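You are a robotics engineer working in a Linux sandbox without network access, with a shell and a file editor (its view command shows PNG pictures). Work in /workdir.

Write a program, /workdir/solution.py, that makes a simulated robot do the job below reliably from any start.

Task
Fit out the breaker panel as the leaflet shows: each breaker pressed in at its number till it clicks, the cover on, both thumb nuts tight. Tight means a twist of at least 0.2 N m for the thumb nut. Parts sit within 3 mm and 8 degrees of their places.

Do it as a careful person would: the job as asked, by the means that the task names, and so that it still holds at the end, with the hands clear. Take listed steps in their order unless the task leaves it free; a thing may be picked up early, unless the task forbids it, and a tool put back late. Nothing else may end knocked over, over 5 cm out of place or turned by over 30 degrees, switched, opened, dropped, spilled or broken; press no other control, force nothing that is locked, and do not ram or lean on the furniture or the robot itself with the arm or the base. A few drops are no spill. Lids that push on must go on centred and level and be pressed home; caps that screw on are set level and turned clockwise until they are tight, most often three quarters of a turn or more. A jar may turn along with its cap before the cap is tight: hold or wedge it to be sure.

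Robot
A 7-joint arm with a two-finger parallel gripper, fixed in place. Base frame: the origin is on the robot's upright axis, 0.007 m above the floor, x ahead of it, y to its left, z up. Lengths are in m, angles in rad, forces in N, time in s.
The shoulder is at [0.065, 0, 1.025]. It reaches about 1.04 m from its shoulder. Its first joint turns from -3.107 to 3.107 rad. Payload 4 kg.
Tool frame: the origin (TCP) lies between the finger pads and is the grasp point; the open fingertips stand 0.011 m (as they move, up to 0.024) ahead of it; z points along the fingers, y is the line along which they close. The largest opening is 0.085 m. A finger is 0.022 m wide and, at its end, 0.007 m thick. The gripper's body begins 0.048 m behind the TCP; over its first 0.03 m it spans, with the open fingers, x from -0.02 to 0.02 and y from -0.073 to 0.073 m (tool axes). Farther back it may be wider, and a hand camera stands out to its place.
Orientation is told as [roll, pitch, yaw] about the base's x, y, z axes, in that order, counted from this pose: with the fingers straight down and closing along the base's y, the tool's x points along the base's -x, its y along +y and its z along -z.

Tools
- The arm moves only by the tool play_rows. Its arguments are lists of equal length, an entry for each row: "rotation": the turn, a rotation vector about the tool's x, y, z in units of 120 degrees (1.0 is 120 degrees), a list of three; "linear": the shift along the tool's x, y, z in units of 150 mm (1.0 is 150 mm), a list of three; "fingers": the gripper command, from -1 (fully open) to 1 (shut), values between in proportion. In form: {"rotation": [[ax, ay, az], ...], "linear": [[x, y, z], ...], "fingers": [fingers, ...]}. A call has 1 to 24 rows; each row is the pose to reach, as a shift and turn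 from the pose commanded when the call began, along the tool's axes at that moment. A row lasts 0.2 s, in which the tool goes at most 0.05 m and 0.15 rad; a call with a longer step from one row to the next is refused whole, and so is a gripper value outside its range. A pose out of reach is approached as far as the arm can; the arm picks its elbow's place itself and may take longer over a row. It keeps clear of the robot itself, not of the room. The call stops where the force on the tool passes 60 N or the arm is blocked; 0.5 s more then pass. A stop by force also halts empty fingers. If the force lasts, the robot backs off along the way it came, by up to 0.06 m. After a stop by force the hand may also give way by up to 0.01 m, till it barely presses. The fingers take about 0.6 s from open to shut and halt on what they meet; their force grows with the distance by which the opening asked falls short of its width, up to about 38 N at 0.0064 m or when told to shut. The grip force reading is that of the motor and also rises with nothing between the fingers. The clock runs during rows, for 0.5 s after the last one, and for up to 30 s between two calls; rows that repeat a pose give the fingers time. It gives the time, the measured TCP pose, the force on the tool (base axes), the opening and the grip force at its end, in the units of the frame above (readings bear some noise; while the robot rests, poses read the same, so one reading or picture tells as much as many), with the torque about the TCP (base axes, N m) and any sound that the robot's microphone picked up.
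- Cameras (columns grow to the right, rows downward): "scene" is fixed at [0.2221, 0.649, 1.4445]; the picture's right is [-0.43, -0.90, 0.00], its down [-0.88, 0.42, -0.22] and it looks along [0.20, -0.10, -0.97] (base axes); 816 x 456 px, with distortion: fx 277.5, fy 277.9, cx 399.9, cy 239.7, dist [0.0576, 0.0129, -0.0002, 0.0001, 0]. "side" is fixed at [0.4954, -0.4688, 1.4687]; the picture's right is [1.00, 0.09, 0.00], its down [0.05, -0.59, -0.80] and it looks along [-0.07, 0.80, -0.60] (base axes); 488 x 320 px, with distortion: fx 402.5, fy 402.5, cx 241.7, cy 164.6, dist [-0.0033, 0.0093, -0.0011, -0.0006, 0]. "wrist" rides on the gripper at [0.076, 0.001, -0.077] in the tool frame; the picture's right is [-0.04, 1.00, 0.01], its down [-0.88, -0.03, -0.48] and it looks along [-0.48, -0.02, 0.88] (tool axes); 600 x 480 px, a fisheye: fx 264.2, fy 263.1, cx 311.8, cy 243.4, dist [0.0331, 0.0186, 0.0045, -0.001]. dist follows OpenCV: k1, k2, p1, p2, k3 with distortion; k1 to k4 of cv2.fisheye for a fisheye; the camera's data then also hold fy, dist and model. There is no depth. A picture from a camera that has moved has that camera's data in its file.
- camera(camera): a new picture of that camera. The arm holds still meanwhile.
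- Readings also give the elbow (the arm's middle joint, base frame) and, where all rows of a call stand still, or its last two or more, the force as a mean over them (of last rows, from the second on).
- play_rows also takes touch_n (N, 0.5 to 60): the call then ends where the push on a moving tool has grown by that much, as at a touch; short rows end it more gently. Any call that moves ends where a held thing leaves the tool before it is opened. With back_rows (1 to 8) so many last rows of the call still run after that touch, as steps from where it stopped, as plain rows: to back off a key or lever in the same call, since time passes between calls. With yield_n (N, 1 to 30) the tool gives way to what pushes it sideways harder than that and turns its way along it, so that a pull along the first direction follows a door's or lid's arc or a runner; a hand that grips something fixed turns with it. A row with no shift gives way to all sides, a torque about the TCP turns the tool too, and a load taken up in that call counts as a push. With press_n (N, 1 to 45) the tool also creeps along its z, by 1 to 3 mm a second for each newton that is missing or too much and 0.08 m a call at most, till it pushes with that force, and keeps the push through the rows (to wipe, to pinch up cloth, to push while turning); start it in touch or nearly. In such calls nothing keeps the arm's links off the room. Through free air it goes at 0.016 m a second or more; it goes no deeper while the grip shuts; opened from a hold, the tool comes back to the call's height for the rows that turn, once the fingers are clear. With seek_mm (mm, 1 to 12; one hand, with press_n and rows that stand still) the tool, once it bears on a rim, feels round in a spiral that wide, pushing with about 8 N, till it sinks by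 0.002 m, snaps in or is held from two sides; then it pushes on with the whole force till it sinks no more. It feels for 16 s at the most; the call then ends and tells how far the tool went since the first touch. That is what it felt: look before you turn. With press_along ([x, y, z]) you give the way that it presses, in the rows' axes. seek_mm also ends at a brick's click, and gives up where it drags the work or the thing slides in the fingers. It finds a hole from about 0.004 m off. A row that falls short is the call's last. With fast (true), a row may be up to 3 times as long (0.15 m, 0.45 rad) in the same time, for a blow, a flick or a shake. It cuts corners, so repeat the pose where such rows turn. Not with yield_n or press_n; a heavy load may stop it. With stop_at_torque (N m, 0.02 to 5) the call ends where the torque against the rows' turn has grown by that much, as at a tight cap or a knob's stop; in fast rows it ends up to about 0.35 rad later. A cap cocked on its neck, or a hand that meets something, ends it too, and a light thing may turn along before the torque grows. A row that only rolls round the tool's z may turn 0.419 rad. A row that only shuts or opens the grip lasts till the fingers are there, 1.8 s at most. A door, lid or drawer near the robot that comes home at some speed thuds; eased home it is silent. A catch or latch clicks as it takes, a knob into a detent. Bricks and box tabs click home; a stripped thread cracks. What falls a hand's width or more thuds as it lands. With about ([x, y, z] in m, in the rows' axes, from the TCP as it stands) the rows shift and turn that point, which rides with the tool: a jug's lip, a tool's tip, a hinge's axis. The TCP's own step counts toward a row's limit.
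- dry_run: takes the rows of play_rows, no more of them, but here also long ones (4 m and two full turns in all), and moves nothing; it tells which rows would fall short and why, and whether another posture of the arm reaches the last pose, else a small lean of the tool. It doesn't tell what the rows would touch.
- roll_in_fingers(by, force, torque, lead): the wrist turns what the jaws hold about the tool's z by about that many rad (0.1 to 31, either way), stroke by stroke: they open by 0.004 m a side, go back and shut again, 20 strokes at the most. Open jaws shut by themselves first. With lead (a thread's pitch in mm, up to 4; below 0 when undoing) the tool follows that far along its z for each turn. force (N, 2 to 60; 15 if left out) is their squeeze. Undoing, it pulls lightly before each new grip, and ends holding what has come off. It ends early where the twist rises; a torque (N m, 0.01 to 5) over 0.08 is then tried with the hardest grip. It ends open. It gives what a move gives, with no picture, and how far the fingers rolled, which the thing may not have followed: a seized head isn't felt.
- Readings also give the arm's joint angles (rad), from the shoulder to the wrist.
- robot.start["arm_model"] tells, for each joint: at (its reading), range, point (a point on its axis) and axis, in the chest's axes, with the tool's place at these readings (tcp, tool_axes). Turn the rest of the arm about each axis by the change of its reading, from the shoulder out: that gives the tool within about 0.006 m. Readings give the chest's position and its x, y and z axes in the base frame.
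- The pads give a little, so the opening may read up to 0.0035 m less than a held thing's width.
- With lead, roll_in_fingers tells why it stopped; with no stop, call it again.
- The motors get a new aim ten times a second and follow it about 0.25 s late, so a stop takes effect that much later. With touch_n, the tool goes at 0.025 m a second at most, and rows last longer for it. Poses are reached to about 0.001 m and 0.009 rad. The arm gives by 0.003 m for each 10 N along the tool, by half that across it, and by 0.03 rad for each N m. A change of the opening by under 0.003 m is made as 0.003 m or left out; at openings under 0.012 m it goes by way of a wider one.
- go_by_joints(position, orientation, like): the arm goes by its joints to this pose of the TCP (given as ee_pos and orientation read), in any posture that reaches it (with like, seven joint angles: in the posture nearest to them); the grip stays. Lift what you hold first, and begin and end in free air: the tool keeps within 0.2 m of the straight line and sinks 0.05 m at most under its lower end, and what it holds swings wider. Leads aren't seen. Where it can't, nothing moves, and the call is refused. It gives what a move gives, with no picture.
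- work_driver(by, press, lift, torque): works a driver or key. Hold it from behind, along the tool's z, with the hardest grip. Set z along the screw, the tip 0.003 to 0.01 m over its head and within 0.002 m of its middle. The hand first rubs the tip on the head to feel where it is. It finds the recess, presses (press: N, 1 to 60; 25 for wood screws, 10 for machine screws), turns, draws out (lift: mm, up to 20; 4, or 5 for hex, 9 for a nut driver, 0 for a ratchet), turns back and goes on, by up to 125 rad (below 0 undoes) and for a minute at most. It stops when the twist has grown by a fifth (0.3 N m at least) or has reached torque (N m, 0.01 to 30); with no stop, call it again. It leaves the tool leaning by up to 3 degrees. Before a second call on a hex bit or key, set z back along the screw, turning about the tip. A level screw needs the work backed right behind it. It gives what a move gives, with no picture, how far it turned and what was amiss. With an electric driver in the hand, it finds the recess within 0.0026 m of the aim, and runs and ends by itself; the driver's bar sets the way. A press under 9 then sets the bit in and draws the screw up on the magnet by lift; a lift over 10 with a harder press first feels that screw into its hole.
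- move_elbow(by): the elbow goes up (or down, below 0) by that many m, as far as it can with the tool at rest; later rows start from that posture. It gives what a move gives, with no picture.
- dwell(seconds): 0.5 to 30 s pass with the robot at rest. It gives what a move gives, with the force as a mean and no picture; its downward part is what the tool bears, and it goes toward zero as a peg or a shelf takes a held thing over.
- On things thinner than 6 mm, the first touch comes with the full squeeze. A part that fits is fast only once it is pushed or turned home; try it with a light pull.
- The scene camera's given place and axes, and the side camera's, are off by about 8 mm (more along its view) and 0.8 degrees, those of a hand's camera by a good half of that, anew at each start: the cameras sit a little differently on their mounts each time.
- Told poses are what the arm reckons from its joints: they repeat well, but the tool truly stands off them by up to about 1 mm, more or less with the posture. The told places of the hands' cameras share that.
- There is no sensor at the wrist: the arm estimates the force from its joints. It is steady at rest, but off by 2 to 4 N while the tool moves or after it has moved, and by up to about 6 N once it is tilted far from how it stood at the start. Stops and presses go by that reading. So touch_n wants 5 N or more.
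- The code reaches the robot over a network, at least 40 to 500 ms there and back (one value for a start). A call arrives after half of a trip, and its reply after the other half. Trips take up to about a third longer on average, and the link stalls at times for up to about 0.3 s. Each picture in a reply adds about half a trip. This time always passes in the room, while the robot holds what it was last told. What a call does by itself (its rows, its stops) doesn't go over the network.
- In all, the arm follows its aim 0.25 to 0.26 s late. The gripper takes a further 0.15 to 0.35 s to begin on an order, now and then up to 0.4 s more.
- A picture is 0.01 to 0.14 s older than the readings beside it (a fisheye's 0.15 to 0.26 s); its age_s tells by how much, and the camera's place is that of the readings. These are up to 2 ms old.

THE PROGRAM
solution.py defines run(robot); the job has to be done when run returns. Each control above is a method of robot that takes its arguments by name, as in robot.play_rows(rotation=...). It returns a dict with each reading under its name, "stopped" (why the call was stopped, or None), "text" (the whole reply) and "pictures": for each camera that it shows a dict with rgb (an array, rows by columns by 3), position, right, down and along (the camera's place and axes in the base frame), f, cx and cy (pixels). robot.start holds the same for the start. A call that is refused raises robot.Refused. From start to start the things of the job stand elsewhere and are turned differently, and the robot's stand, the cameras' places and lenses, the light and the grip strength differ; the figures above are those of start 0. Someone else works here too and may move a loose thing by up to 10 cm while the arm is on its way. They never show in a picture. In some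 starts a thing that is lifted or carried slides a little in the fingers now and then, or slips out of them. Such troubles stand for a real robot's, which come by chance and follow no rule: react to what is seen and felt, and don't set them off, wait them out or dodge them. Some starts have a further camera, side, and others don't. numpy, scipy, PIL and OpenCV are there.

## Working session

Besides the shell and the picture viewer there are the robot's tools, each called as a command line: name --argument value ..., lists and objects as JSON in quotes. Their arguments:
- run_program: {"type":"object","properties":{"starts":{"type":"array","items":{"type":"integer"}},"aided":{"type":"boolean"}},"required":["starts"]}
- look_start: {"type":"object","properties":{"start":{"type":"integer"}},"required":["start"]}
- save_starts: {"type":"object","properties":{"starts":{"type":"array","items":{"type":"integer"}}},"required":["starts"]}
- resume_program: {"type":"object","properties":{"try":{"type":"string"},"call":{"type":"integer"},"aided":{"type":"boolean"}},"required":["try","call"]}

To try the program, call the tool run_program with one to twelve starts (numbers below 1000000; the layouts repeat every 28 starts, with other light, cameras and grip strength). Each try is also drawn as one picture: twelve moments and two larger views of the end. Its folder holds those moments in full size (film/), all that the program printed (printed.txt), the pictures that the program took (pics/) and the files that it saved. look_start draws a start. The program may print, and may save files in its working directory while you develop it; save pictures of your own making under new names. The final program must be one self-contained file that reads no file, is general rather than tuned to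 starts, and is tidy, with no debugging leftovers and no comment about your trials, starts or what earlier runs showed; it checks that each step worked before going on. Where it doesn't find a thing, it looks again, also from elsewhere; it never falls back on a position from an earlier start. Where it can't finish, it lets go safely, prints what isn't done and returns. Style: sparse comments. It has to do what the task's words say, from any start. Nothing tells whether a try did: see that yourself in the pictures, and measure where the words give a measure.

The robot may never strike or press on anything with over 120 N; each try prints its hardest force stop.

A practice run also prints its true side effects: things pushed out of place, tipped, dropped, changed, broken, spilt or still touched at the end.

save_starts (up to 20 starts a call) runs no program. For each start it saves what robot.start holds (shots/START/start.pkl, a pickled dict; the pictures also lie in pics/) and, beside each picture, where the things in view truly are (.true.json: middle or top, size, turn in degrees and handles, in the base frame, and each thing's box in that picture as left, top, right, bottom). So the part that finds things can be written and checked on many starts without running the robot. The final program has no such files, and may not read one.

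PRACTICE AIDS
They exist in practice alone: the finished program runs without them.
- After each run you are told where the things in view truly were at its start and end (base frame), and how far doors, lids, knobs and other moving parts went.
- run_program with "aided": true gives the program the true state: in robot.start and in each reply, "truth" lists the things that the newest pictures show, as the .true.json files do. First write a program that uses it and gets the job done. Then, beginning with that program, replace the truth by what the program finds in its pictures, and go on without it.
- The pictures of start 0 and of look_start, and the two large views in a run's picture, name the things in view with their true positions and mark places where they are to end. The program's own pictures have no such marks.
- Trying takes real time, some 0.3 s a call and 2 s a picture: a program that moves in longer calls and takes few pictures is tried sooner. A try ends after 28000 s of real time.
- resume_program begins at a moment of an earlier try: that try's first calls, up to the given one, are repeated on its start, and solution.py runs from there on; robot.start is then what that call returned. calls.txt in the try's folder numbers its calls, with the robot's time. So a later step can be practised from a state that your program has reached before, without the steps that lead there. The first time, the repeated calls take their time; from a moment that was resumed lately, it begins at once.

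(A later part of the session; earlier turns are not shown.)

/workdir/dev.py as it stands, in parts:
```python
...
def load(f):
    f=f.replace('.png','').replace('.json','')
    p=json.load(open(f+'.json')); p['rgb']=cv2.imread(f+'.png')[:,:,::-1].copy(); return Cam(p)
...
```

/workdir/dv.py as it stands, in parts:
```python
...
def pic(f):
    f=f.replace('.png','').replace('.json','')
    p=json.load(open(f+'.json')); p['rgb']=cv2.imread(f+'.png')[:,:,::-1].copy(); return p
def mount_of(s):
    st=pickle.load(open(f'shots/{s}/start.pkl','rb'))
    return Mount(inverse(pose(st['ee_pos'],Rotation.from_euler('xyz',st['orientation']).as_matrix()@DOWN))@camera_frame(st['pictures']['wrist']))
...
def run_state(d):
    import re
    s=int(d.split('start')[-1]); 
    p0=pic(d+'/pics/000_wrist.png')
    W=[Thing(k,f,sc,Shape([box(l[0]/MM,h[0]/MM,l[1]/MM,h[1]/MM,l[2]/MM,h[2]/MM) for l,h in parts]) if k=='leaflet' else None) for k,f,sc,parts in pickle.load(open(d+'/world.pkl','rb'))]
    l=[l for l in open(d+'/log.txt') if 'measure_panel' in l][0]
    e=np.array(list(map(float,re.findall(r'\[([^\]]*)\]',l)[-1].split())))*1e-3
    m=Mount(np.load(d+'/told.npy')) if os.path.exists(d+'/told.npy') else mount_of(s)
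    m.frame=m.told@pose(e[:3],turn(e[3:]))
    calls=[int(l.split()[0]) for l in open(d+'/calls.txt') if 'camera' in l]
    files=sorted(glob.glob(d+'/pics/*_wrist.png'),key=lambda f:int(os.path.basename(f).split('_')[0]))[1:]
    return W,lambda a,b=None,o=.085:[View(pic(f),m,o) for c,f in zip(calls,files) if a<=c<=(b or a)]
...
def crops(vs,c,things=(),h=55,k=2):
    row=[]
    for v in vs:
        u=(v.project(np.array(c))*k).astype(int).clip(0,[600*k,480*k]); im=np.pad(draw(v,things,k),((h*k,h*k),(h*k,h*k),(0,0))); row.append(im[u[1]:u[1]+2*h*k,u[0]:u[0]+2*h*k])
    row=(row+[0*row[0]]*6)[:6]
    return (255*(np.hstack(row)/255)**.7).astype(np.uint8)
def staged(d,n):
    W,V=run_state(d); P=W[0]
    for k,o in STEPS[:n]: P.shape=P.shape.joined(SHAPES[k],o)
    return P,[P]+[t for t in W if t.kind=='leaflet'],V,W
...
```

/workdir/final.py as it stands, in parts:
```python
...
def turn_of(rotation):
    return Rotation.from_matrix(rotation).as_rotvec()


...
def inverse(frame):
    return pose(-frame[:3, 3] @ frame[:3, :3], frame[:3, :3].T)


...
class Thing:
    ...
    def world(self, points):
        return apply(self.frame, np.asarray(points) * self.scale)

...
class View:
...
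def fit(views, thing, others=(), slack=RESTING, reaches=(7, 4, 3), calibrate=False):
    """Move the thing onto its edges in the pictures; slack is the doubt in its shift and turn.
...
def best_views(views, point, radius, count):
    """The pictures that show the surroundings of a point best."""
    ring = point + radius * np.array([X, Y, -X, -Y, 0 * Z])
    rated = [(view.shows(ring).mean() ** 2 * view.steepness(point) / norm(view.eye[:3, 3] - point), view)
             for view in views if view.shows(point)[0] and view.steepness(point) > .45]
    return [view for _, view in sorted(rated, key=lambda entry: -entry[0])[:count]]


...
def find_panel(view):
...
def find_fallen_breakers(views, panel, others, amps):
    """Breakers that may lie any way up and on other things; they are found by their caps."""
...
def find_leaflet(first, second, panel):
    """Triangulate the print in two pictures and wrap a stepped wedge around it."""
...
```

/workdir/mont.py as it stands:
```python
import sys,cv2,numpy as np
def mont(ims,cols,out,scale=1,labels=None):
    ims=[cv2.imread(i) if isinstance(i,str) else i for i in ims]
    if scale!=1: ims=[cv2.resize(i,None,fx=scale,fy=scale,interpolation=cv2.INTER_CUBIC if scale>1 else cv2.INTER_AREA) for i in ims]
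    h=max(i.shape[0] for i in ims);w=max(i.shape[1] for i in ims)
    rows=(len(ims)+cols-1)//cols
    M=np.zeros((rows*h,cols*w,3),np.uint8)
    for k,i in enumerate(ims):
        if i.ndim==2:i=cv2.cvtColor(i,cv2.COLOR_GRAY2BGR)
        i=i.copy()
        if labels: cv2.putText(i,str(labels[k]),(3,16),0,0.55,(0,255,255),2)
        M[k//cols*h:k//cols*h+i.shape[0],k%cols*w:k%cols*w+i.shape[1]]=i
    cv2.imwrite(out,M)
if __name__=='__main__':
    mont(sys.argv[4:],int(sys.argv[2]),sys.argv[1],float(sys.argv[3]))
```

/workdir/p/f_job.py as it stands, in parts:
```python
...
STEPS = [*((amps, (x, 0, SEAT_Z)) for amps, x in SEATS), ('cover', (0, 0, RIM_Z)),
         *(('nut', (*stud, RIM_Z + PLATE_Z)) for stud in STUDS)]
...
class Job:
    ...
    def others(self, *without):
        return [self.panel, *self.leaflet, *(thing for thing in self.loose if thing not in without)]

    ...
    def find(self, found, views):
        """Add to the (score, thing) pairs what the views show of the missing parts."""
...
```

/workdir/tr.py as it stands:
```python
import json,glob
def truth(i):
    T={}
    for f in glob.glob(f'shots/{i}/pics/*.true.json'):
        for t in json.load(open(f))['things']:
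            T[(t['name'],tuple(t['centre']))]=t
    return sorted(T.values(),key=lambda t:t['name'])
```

View /workdir/runs/028_start84/film.png

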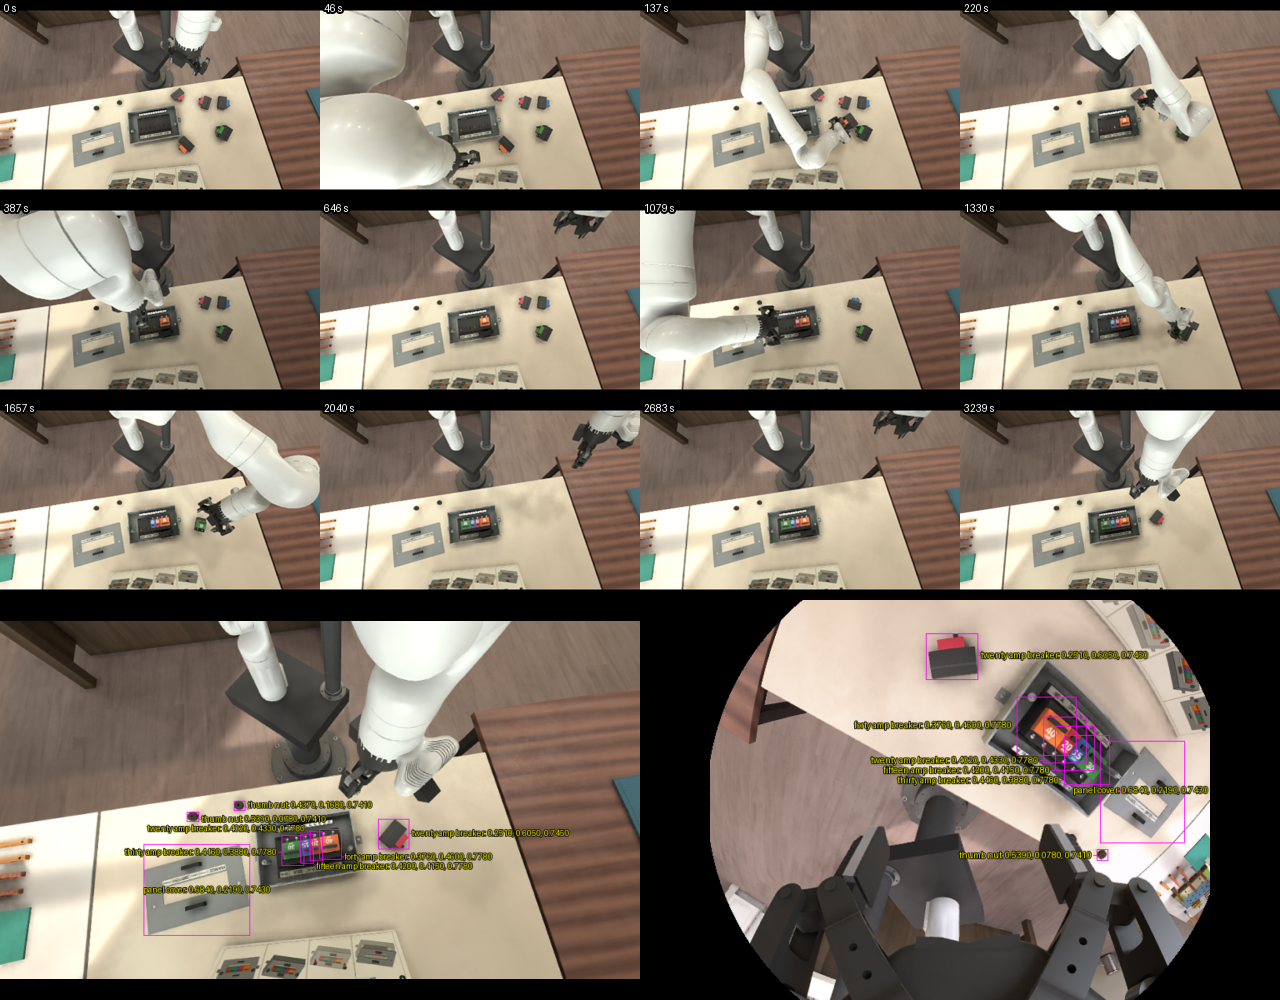

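```bash
cd /workdir && ls runs/028_start84; ls runs/028_start84/pics/*wrist.png | wc -l; python - <<'E'
from dv import *
d='runs/028_start84'
calls=[(int(l.split()[0]),l.split()[1]) for l in open(d+'/calls.txt') if 'camera' in l]
files=sorted(glob.glob(d+'/pics/*_wrist.png'),key=lambda f:int(os.path.basename(f).split('_')[0]))[1:]
print(' '.join(f"{c}:{json.load(open(f[:-4]+'.json'))['position'][2]:.2f}" for (c,t),f in zip(calls,files)))
E
```

```text
calls.txt
film
film.png
pics
printed.txt
solution.py
355
5:1.15 8:1.00 11:0.97 14:1.01 17:1.00 20:0.99 23:0.99 26:1.00 29:1.01 32:1.15 35:1.17 38:1.17 41:1.12 44:1.12 47:1.12 50:1.12 53:1.12 56:1.12 61:0.92 68:0.85 72:0.88 81:0.96 88:0.88 92:0.83 100:0.96 107:0.88 114:0.98 120:0.91 137:0.97 145:0.86 152:0.79 158:0.94 169:0.96 176:0.88 186:1.12 189:1.12 192:1.12 195:1.12 198:1.12 201:1.12 204:1.03 207:0.99 210:1.00 213:1.01 216:1.00 219:1.02 226:1.00 231:0.99 236:1.00 241:0.99 250:1.00 255:0.99 264:1.00 269:0.99 274:1.12 277:1.12 280:1.12 283:1.12 286:1.12 289:1.12 292:1.02 295:0.99 298:1.00 301:1.01 304:1.00 307:1.02 317:1.06 323:1.06 329:1.06 342:1.12 345:1.12 348:1.12 351:1.12 354:1.12 357:1.12 360:1.03 363:0.99 366:1.00 369:1.01 372:1.00 375:1.02 381:1.03 384:0.99 387:1.00 390:1.01 393:1.00 396:1.02 403:0.95 410:0.87 416:0.81 424:0.96 431:0.88 438:0.98 444:0.91 461:0.97 468:0.91 475:0.83 479:0.86 491:0.95 498:0.87 508:1.12 511:1.12 514:1.12 517:1.12 520:1.12 523:1.12 526:1.03 529:0.99 532:1.00 535:1.01 538:1.00 541:1.03 547:1.12 550:1.12 553:1.12 556:1.12 559:1.12 562:1.12 565:1.03 568:0.99 571:1.00 574:1.01 577:1.00 580:1.02 585:1.14 588:1.14 591:1.14 594:1.14 597:1.14 600:1.14 603:1.03 606:0.99 609:1.00 612:1.01 615:1.00 618:1.03 629:0.95 636:0.87 640:0.81 648:0.96 655:0.88 660:0.98 666:0.91 683:0.97 691:0.96 698:0.88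 711:1.12 714:1.12 717:1.12 720:1.12 723:1.12 726:1.12 729:1.03 732:0.99 735:1.00 738:1.01 741:1.00 744:1.03 750:1.12 753:1.12 756:1.12 759:1.13 762:1.12 765:1.12 772:0.95 779:0.88 792:1.12 795:1.12 798:1.12 801:1.12 804:1.12 807:1.12 810:1.03 813:0.98 816:1.00 819:1.01 822:0.99 825:1.01 831:1.03 834:0.99 837:1.00 840:1.01 843:1.00 846:1.03 853:0.96 860:0.88 867:0.98 873:0.91 890:0.97 901:0.97 909:1.13 912:1.12 915:1.12 918:1.12 921:1.12 924:1.12 927:1.03 930:0.98 933:1.00 936:1.00 939:1.00 942:1.02 948:1.12 951:1.13 954:1.12 957:1.13 960:1.13 963:1.12 966:1.03 969:0.99 972:1.00 975:1.01 978:1.00 981:1.02 986:1.14 989:1.14 992:1.14 995:1.14 998:1.14 1001:1.14 1009:1.12 1012:1.12 1015:1.12 1018:1.12 1021:1.12 1024:1.13 1027:1.03 1030:0.99 1033:1.00 1036:1.01 1039:1.00 1042:1.03 1048:1.12 1051:1.12 1054:1.12 1057:1.13 1060:1.12 1063:1.12 1066:1.03 1069:0.99 1072:1.00 1075:1.01 1078:1.00 1081:1.02 1086:1.14 1089:1.14 1092:1.14 1095:1.14 1098:1.14 1101:1.14 1109:1.12 1112:1.13 1115:1.12 1118:1.12 1121:1.12 1124:1.12 1127:1.03 1130:0.99 1133:1.00 1136:1.01 1139:1.00 1142:1.03 1148:1.13 1151:1.12 1154:1.13 1157:1.12 1160:1.12 1163:1.12 1166:1.03 1169:0.99 1172:1.00 1175:1.01 1178:1.00 1181:1.02 1186:1.14 1189:1.14 1192:1.14 1195:1.14 1198:1.14 1201:1.14 1209:1.12 1212:1.12 1215:1.12 1218:1.12 1221:1.12 1224:1.12 1229:0.97 1236:0.90 1248:1.12 1251:1.12 1254:1.12 1257:1.12 1260:1.12 1263:1.12 1266:1.03 1269:0.99 1272:1.00 1275:1.00 1278:1.00 1281:1.03 1287:1.03 1290:0.99 1293:1.00 1296:1.01 1299:1.00 1302:1.03 1313:1.12 1316:1.12 1319:1.12 1322:1.12 1325:1.12 1328:1.12 1331:1.03 1334:0.99 1337:1.00 1340:1.01 1343:1.00 1346:1.03 1352:1.03 1355:0.99 1358:1.00 1361:1.01 1364:1.00 1367:1.01 1376:0.93 1382:0.93 1388:0.93 1403:1.12 1406:1.12 1409:1.12 1412:1.12 1415:1.12 1418:1.12 1421:1.03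 1424:0.99 1427:1.00 1430:1.01 1433:1.00 1436:1.03 1442:1.03 1445:0.99 1448:1.00 1451:1.01 1454:1.00 1457:1.03 1465:0.97 1472:0.90 1476:0.83 1485:0.97 1492:0.90 1496:0.79 1504:0.96 1508:0.96 1515:0.88
```

```bash
cd /workdir && cat > rb.py <<'E'
"""rebuild world.pkl / told.npy / log.txt for a run of the clean program"""
from dv import *
for d in sys.argv[1:]:
    s=int(d.split('start')[-1]); m=mount_of(s); np.save(d+'/told.npy',m.told)
    files=sorted(glob.glob(d+'/pics/*_wrist.png'),key=lambda f:int(os.path.basename(f).split('_')[0]))[1:]
    vs=[View(pic(f),m,.085) for f in files[:26]]
    while not (P:=find_panel(vs[0])): vs.pop(0)
    P=fit(vs[:12],P,slack=(.02,.02,.03,0,0,.1),reaches=(20,14,9,6,4,3,3),calibrate=True)
    j=Job.__new__(Job); j.panel=P; j.leaflet=[find_leaflet(*vs[10:12],P)]; j.steps=list(STEPS); j.find([],vs[12:18])
    pickle.dump([(t.kind,t.frame,t.scale,[(p.low,p.high) for p in t.shape.parts]) for t in j.others()],open(d+'/world.pkl','wb'))
    e=inverse(m.told)@m.frame; open(d+'/log.txt','w').write('#1 measure_panel ['+' '.join(f'{x*1e3:.2f}' for x in np.r_[e[:3,3],turn_of(e[:3,:3])])+']\n')
    print(d,P.frame[:3,3],P.scale,len(j.loose))
E
```

```text
(no output)
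```

save_starts --starts '[74,76,84]'

```text
shots/74: start.pkl, pics/000_scene.true.json, pics/000_wrist.true.json, pics/000_side.true.json
shots/76: start.pkl, pics/000_scene.true.json, pics/000_wrist.true.json, pics/000_side.true.json
shots/84: start.pkl, pics/000_scene.true.json, pics/000_wrist.true.json, pics/000_side.true.json
```

```bash
cd /workdir && python rb.py runs/028_start74 runs/028_start76 runs/028_start84 && python - <<'E'
from dv import *
rows=[]
d='runs/028_start84'
for n,a,b in ((1,204,219),(4,927,942),(4,1266,1281),(4,1421,1436)):
    P,O,V,W=staged(d,n); vs=V(a,b); r=find_fallen_breakers(vs,P,O,20); print([(s,t.centre,t.frame[2,:3]) for s,t in r])
    rows.append(crops(vs,P.world([-.04,.06,.04]),[t for s,t in r],h=60))
P,O,V,W=staged('runs/028_start76',7); vs=V(690,800); c=np.array([.409,-.823,.761]); vs=best_views(vs,c,.02,6)
rows.append(crops(vs,c,h=120,k=1))
cv2.imwrite('f28.png',np.vstack(rows))
E
```

```text
runs/028_start74 [0.2806 0.4552 0.7362] 1.0273145479181236 8
runs/028_start76 [ 0.4957 -0.3869  0.7463] 1.0025312413732934 8
runs/028_start84 [0.4192 0.4149 0.7318] 0.9922521808469964 8
[(np.float64(0.8286871436429071), array([0.1459, 0.5848, 0.7443]), array([ 0.9999, -0.0096,  0.0136]))]
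[]
[]
[]
```

View /workdir/f28.png

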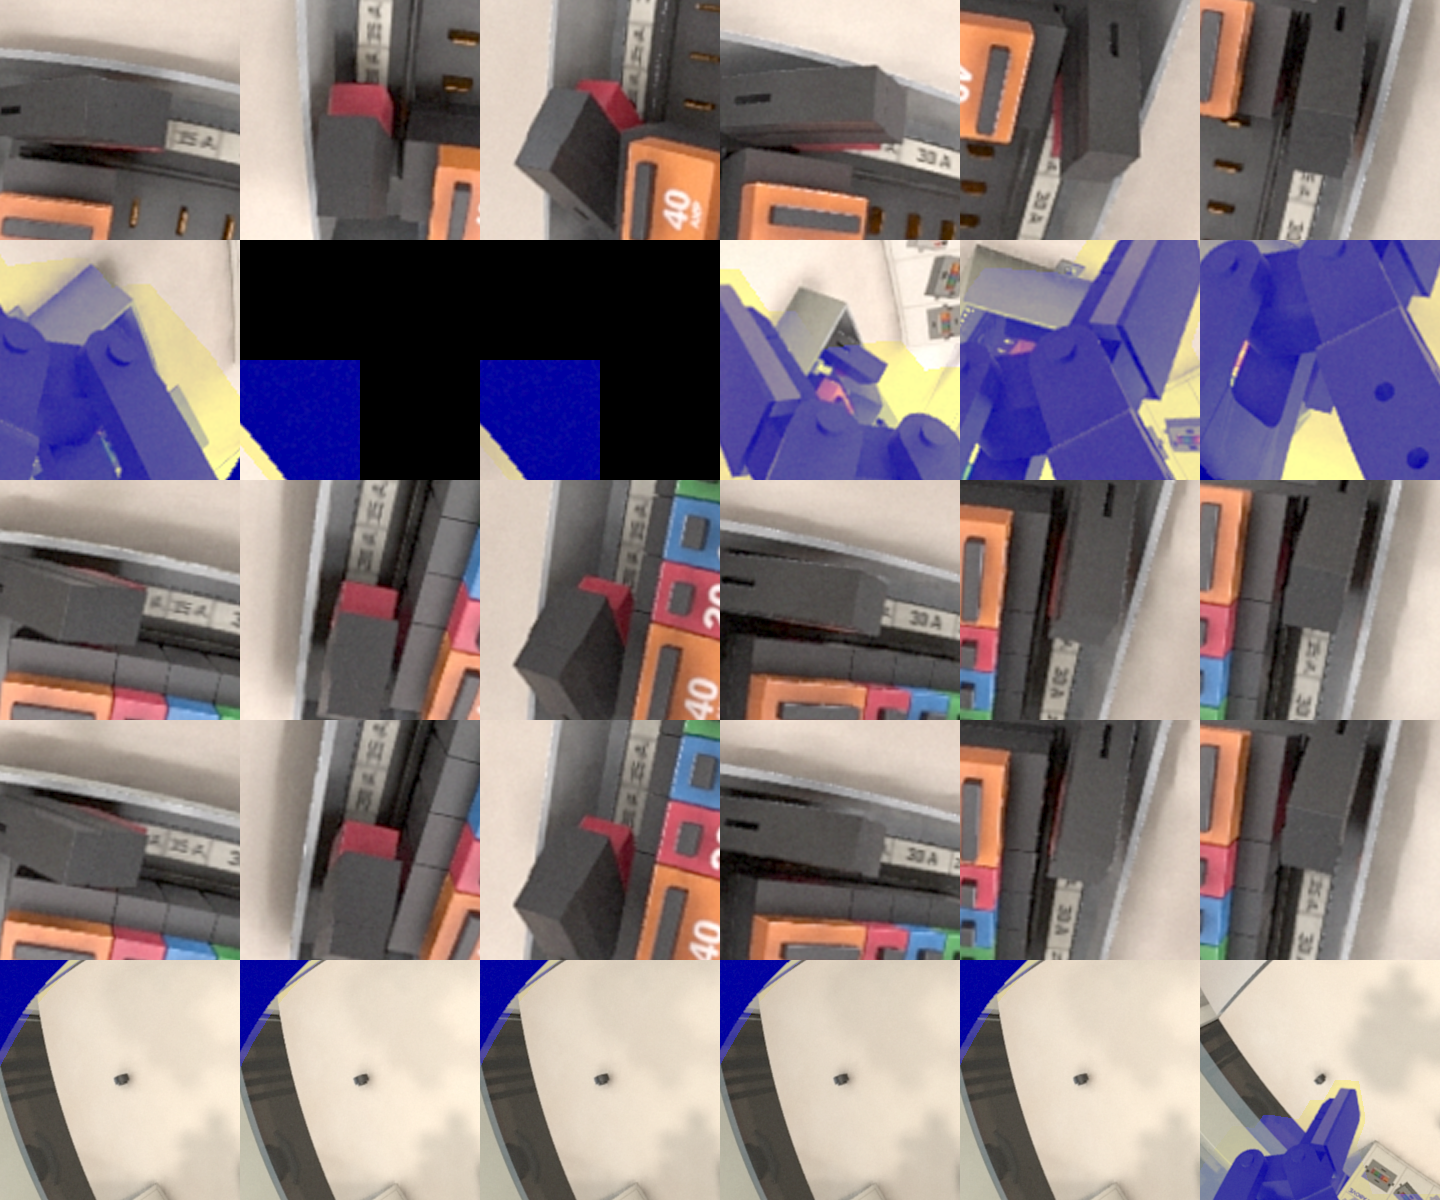

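```bash
cd /workdir && cat p/e_plan.py
```

```text
# ---------------------------------------------------------------- planning

Grip = collections.namedtuple('Grip', 'cost frame width opening')
Move = collections.namedtuple('Move', 'cost grip target')
LOOK_HEIGHT, LIFT_HEIGHT = .075, .03
LEANS = np.radians([0, 12, -12, 24, -24, 36, -36, 45, -45, 54, -54])

# Ways to hold a part: cost, closing axis, width, middle, and a plane that the fingertips stay beyond.
BY_CAP = (0, Y, 42, (0, 0, 52), (Z, 45.5))
BREAKER_HOLDS = [BY_CAP, (.6, Y, 74, (0, 0, 28), (Z, 12)), (1.2, Y, 74, (0, 0, 16), (-Z, -32)),
                 (.7, Z, 44, (0, 28, 22), (Y, 23)), (.9, Z, 45, (0, -28, 22.5), (-Y, 23))]
COVER_HOLDS = [(.3 * k, Y, 12, (0, y, 8), (Z, 3.5)) for k, y in enumerate(HANDLES)]
NUT_HOLDS = [(0, turn(Z * k * np.pi / 8) @ X, NUT_WIDTH, (0, 0, 9), fence)
             for fence in ((Z, 4), (-Z, -12)) for k in range(8)]


def holds_of(kind):
    if kind in CAPS:
        width = 2 * CAPS[kind][1] + .6
        return BREAKER_HOLDS + [(.4, X, width, (0, 0, 36), (Z, 12)), (1., X, width, (0, 0, 16), (-Z, -32))]
    return COVER_HOLDS if kind == 'cover' else NUT_HOLDS


def cheapest(options):
    return sorted(filter(None, options), key=lambda option: option.cost)


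class Obstacles:
    def __init__(self, things):
        self.axes, self.middles, self.halves, self.caution = map(np.array, zip(*(
            (thing.frame[:3, :3], thing.world((part.low + part.high) / 2), (part.high - part.low) * thing.scale / 2,
             [2.3 if thing.kind == 'leaflet' else 1]) for thing in things for part in thing.shape.bulk)))

    def distances(self, points, boxes=slice(None)):
        local = (points - self.middles[boxes, None]) @ self.axes[boxes]
        return norm(np.maximum(np.abs(local) - self.halves[boxes, None], 0))

    def clear(self, mover, margin):
        ends, margins = mover.world(mover.shape.corners[:, ::7]), margin * self.caution
        near = self.distances(ends.mean(1)) < margins + .006 + norm(ends[:, 0] - ends[:, 1]) / 2
        return all((self.distances(mover.world(part.skin[0]), boxes) > margins[boxes] + part.skin[1]).all()
                   for part, boxes in zip(mover.shape.bulk, near.T) if boxes.any())


def hand_at(frame, opening, closing_to=None):
    reach = tip_ahead(closing_to) - tip_ahead(opening) if closing_to else 0
    return Thing('hand', frame @ pose(Z * reach), shape=hand_shape(round(opening / MM)))


def backed(frame, distance):
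    """A grip's pose drawn back as steeply as the fingers can pass the thing."""
    return moved(frame, distance * unit(Z - frame[:3, 1] * frame[2, 1]))


def grips(thing, holds=None, leans=LEANS):
    """Tool poses, in the thing's frame, that take it as it lies."""
    up, scale, itself = thing.frame[2, :3], thing.scale * MM, Obstacles([thing])
    floor = thing.bottom - thing.frame[2, 3] + .003
    for hold, lean, sign in itertools.product(holds or holds_of(thing.kind), leans, (1, -1)):
        cost, axis, width, middle, (fence, limit) = hold
        along, width = turn(axis * lean) @ unit(axis * (axis @ up) - up), width * scale
        if abs(axis @ up) > .6 or along @ fence > .02:
            continue
        axes = np.c_[np.cross(sign * axis, along), sign * axis, along]
        for extra, depth in ((0, .01), (.1, .004), (.4, -.003)):
            tip = np.multiply(middle, scale) + along * depth
            for normal, least in ((fence, limit * scale), (up, floor)):
                tip += normal * max(0, least + .011 * abs(normal @ axes[:, 0]) - normal @ tip)
            frame = pose(tip - along * tip_ahead(width), axes)
            if thing.kind == 'nut' or itself.clear(hand_at(thing.frame @ frame, width + .004, width), 0):
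                yield Grip(cost + extra, frame, width, None)
            if thing.kind == 'cover' or along @ fence < -.9:
                break


def suited(options, thing, face):
    """The grips in which the thing can be set down on this face."""
    laid = thing.laid(0 * Z, face).frame
    return [grip for grip in options
            if (laid @ grip.frame)[2, 2] < -.55 and hand_at(laid @ grip.frame, grip.width).bottom > .002]


def fitting_grips(part):
    """The grips in which a part can be put into its place."""
    if part.kind == 'nut':
        return list(grips(part, NUT_HOLDS, [0]))
    options = grips(part, leans=LEANS[:5]) if part.kind == 'cover' else grips(part, [BY_CAP], [0])
    return [grip._replace(cost=grip.cost + effort + 2 * norm(grip.frame[:2, 2]) + .3 * (1 - grip.frame[0, 0]))
            for grip in options for effort in [strain(part.frame @ grip.frame)] if effort < 1]


def effort_at(frame):
    """The strain at a grip and over it; infinite where that is too much."""
    worst = np.maximum(strain(frame), strain(pose(Z * LOOK_HEIGHT) @ frame))
    return np.where(worst < 1, worst, np.inf)


def raised(polar, height):
    """A polar pose at another height, drawn in as far as the arm's reach asks."""
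    polar = np.r_[polar[:2], height, polar[3:]]
    while norm(wrist_of(from_polar(*polar))) > .73 and polar[1] > .3:
        polar[1] -= .004
    return polar


class Planner(Obstacles):
    """Chooses grips, places to set things down and paths, clear of the given things."""

    def __init__(self, things, arm, table, ground, misses):
        """ground is an outline that surely lies on the table; misses are the tool poses of grips that went wrong."""
        super().__init__(things)
        self.arm, self.table, self.ground, self.misses = arm, table, ground, misses

    def usable(self, thing, grip):
        """The grip with its opening and full cost for the thing as it lies, or None."""
        frame, found = thing.frame @ grip.frame, None
        cost = grip.cost + effort_at(frame) + .5 * sum(np.abs(frame - miss).max() < .03 for miss in self.misses)
        for extra, spare, margin in ((.9, .009, .0015), (.3, .014, .004), (0, .022, .008)) if cost < np.inf else ():
            opening = min(WIDEST, grip.width + spare)
            hands = [hand_at(frame, opening, grip.width)]
            hands += [hand_at(backed(frame, distance), opening) for distance in (.02, .04) if abs(frame[2, 1]) > .05]
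            if hands[0].bottom < self.table + .0015 or not all(self.clear(hand, margin) for hand in hands):
                break
            found = grip._replace(cost=cost + extra, opening=opening)
        return found

    def picks(self, thing, options):
        return cheapest(self.usable(thing, grip) for grip in options)

    def ways(self, start, goal, opening=WIDEST, load=None):
        """Paths that go up, across and down again, as low as there is room; load is a thing in the tool's frame."""
        def passable(keys, margin=.012):
            path = [from_polar(*keys[0])] + sweep(keys)
            return strain(np.array(path)).max() < max(1.1, strain(start) + .1) and \
                all(self.free(frame, opening, load, margin) for frame in path)

        a, b = to_polar(start), to_polar(goal)
        ends = [b + [0, 0, 0, wind, 0, 0] for wind in (0, 2 * np.pi, -2 * np.pi) if abs(b[3] + wind - a[3]) < 6.2]
        for via_middle, end in itertools.product((False, True), ends):
            for height in np.clip(a[2], b[2], b[2] + .05) + np.array([0, .012, .025, .05, .08, .12, .17, .22]):
                keys = [raised(a, max(a[2], height)), raised(end, height)]
                if via_middle:
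                    keys[1:1] = [np.r_[key[0], np.clip(key[1], .46, .56), key[2:4], 0, 0] for key in keys]
                if not passable(keys):
                    continue
                # A load stays close over the table until it has to be raised.
                high = stations(keys) if load and height > a[2] + .02 else []
                low = list(itertools.takewhile(lambda key: passable([key], .02), (raised(key, a[2]) for key in high)))
                while low and not passable([low[-1], high[len(low) - 1]], .02):
                    low.pop()
                if low:
                    rise = [from_polar(*key) for key in low] + sweep([low[-1], high[len(low) - 1]])
                    yield rise + [from_polar(*key) for key in high[len(low) - 1:]] + sweep([keys[-1], end])
                yield sweep([a, *keys, end])
                break

    def route(self, goal, opening=WIDEST, load=None):
        return next(filter(self.arm.allows, self.ways(self.arm.frame, goal, opening, load)), None)

    def free(self, frame, opening, load, margin=.012):
        movers = [hand_at(frame, opening)] + ([load.at(frame @ load.frame)] if load else [])
        return all(mover.bottom > self.table + margin and self.clear(mover, margin) for mover in movers)

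    def approaches(self, thing, grip):
        return self.ways(self.arm.frame, moved(thing.frame @ grip.frame, Z * LOOK_HEIGHT))

    def feasible(self, thing, grip, target=None):
        """Whether the arm can get to the grip, and on from there to the target."""
        start, carries = thing.frame @ grip.frame, [[]]
        if target:
            end = target.frame @ grip.frame
            carries = [path + [end] for path in self.ways(moved(start, Z * LIFT_HEIGHT), moved(end, Z * LIFT_HEIGHT),
                                                          grip.width, thing.at(inverse(grip.frame)))]
        return any(self.arm.allows(approach + [start] + carry)
                   for approach in self.approaches(thing, grip) for carry in carries)

    def spots(self, thing, keep_off):
        """Places on the table, with a cost that favours near and roomy ones."""
        shifts = np.array(list(itertools.product(*[np.arange(-.6, .61, .02)] * 2, [0])))
        points = np.r_[thing.centre[:2], self.table] + shifts
        room = self.distances(points).min(0) - thing.radius
        if keep_off:
            room[Obstacles(keep_off).distances(points + Z * .04).min(0) < thing.radius + .04] = -1
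        costs, found = 3 * norm(shifts) + 12 * np.maximum(0, .04 - room), []
        for k in np.argsort(costs):
            if len(found) < 14 and room[k] > -.4 * thing.radius and .33 < norm(points[k, :2] - SHOULDER[:2]) < .8 and \
                    cv2.pointPolygonTest(self.ground, points[k, :2].tolist(), True) > .03 and \
                    all(norm(points[k] - spot) > .05 for _, spot in found):
                found.append((costs[k], points[k]))
        return found

    def transfers(self, thing, picks, spots, face, next_grips, onward):
        """Moves that set the thing down on this face where one of the next grips can take it, about cheapest first.

        onward gives the cheapest way on from a target and its usable next grips, or None.
        """
        picks = suited(picks, thing, face)[:10]
        if not (picks and spots and next_grips):
            return
        costs, targets = zip(*((cost + .15 * norm(turn_of(target.frame[:3, :3] @ thing.frame[:3, :3].T)), target)
                               for cost, spot in spots for target in spun(thing, spot, 16, [face])))
        frames = np.array([target.frame for target in targets])[:, None]
        now, later = (effort_at(frames @ [grip.frame for grip in options]) + [grip.cost for grip in options]
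                      for options in (picks, next_grips))
        hopes = (now.T + costs + later.min(1)).T

        @functools.cache
        def way_on(k):
            options = self.clear(targets[k], .012) and self.picks(targets[k], next_grips)
            return options and onward(targets[k], options)

        found = []
        for k, j in zip(*np.unravel_index(np.argsort(hopes, None), hopes.shape)):
            while found and (found[0].cost < hopes[k, j] + .1 or len(found) > 40):
                yield found.pop(0)
            if hopes[k, j] == np.inf or way_on.cache_info().currsize > 80:
                break
            placed = self.usable(targets[k], picks[j])
            if placed and way_on(k):
                grip = placed._replace(opening=min(placed.opening, picks[j].opening))
                found = cheapest(found + [Move(costs[k] + placed.cost + way_on(k).cost, grip, targets[k])])
        yield from found

    def regrip(self, thing, place, keep_off=()):
        """Stand the thing up where it can be taken for fitting, or else lay it where it can be stood up."""
        def stand_up(thing, picks, spots):
            return self.transfers(thing, picks, spots, UPRIGHT, fitting, lambda _, options: options[0])

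        def stand_up_there(target, options):
            return next(stand_up(target, options, [(.5, np.r_[target.centre[:2], self.table])]), None)

        def first_feasible(moves):
            tries = collections.Counter()
            for move in moves:
                tries[id(move.grip.frame)] += 1
                if tries[id(move.grip.frame)] in (1, 4, 12) and self.feasible(thing, move.grip, move.target):
                    return move
            return None

        fitting, spots = fitting_grips(thing.at(place)), self.spots(thing, keep_off)
        picks = [grip for grip in self.picks(thing, grips(thing))
                 if self.free(moved(thing.frame @ grip.frame, Z * LOOK_HEIGHT), WIDEST, None, .004)]
        moves = cheapest([first_feasible(stand_up(thing, picks, spots))])
        others = [SIDES[0] @ turn(Z * k * np.pi / 8) for k in range(16)] if thing.kind == 'nut' else ENDS
        for faces, enough in ((SIDES, 2.7), (others, 6)) if thing.kind != 'cover' else ():
            faces = [face for face in faces if (not moves or moves[0].cost > enough) and suited(picks, thing, face)]
            for face in faces[:4]:
                next_grips = cheapest(suited(grips(thing.laid(0 * Z, face)), thing, UPRIGHT))[:24]
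                options = self.transfers(thing, picks, spots, face, next_grips, stand_up_there)
                moves = cheapest(moves + [first_feasible(options)])
        return moves[0] if moves else None

    def next_move(self, thing, place):
        """Take the thing for fitting if that can be done as it lies."""
        def rolling(grip):
            end = 0 if thing.kind == 'nut' else to_polar(place @ grip.frame)[3]
            return grip._replace(cost=grip.cost + .1 * abs(to_polar(thing.frame @ grip.frame)[3] - end))

        for grip in self.picks(thing, map(rolling, fitting_grips(thing.at(place)))) if thing.frame[2, 2] > .7 else ():
            if self.feasible(thing, grip):
                return Move(grip.cost, grip, None)
        return self.regrip(thing, place)
```

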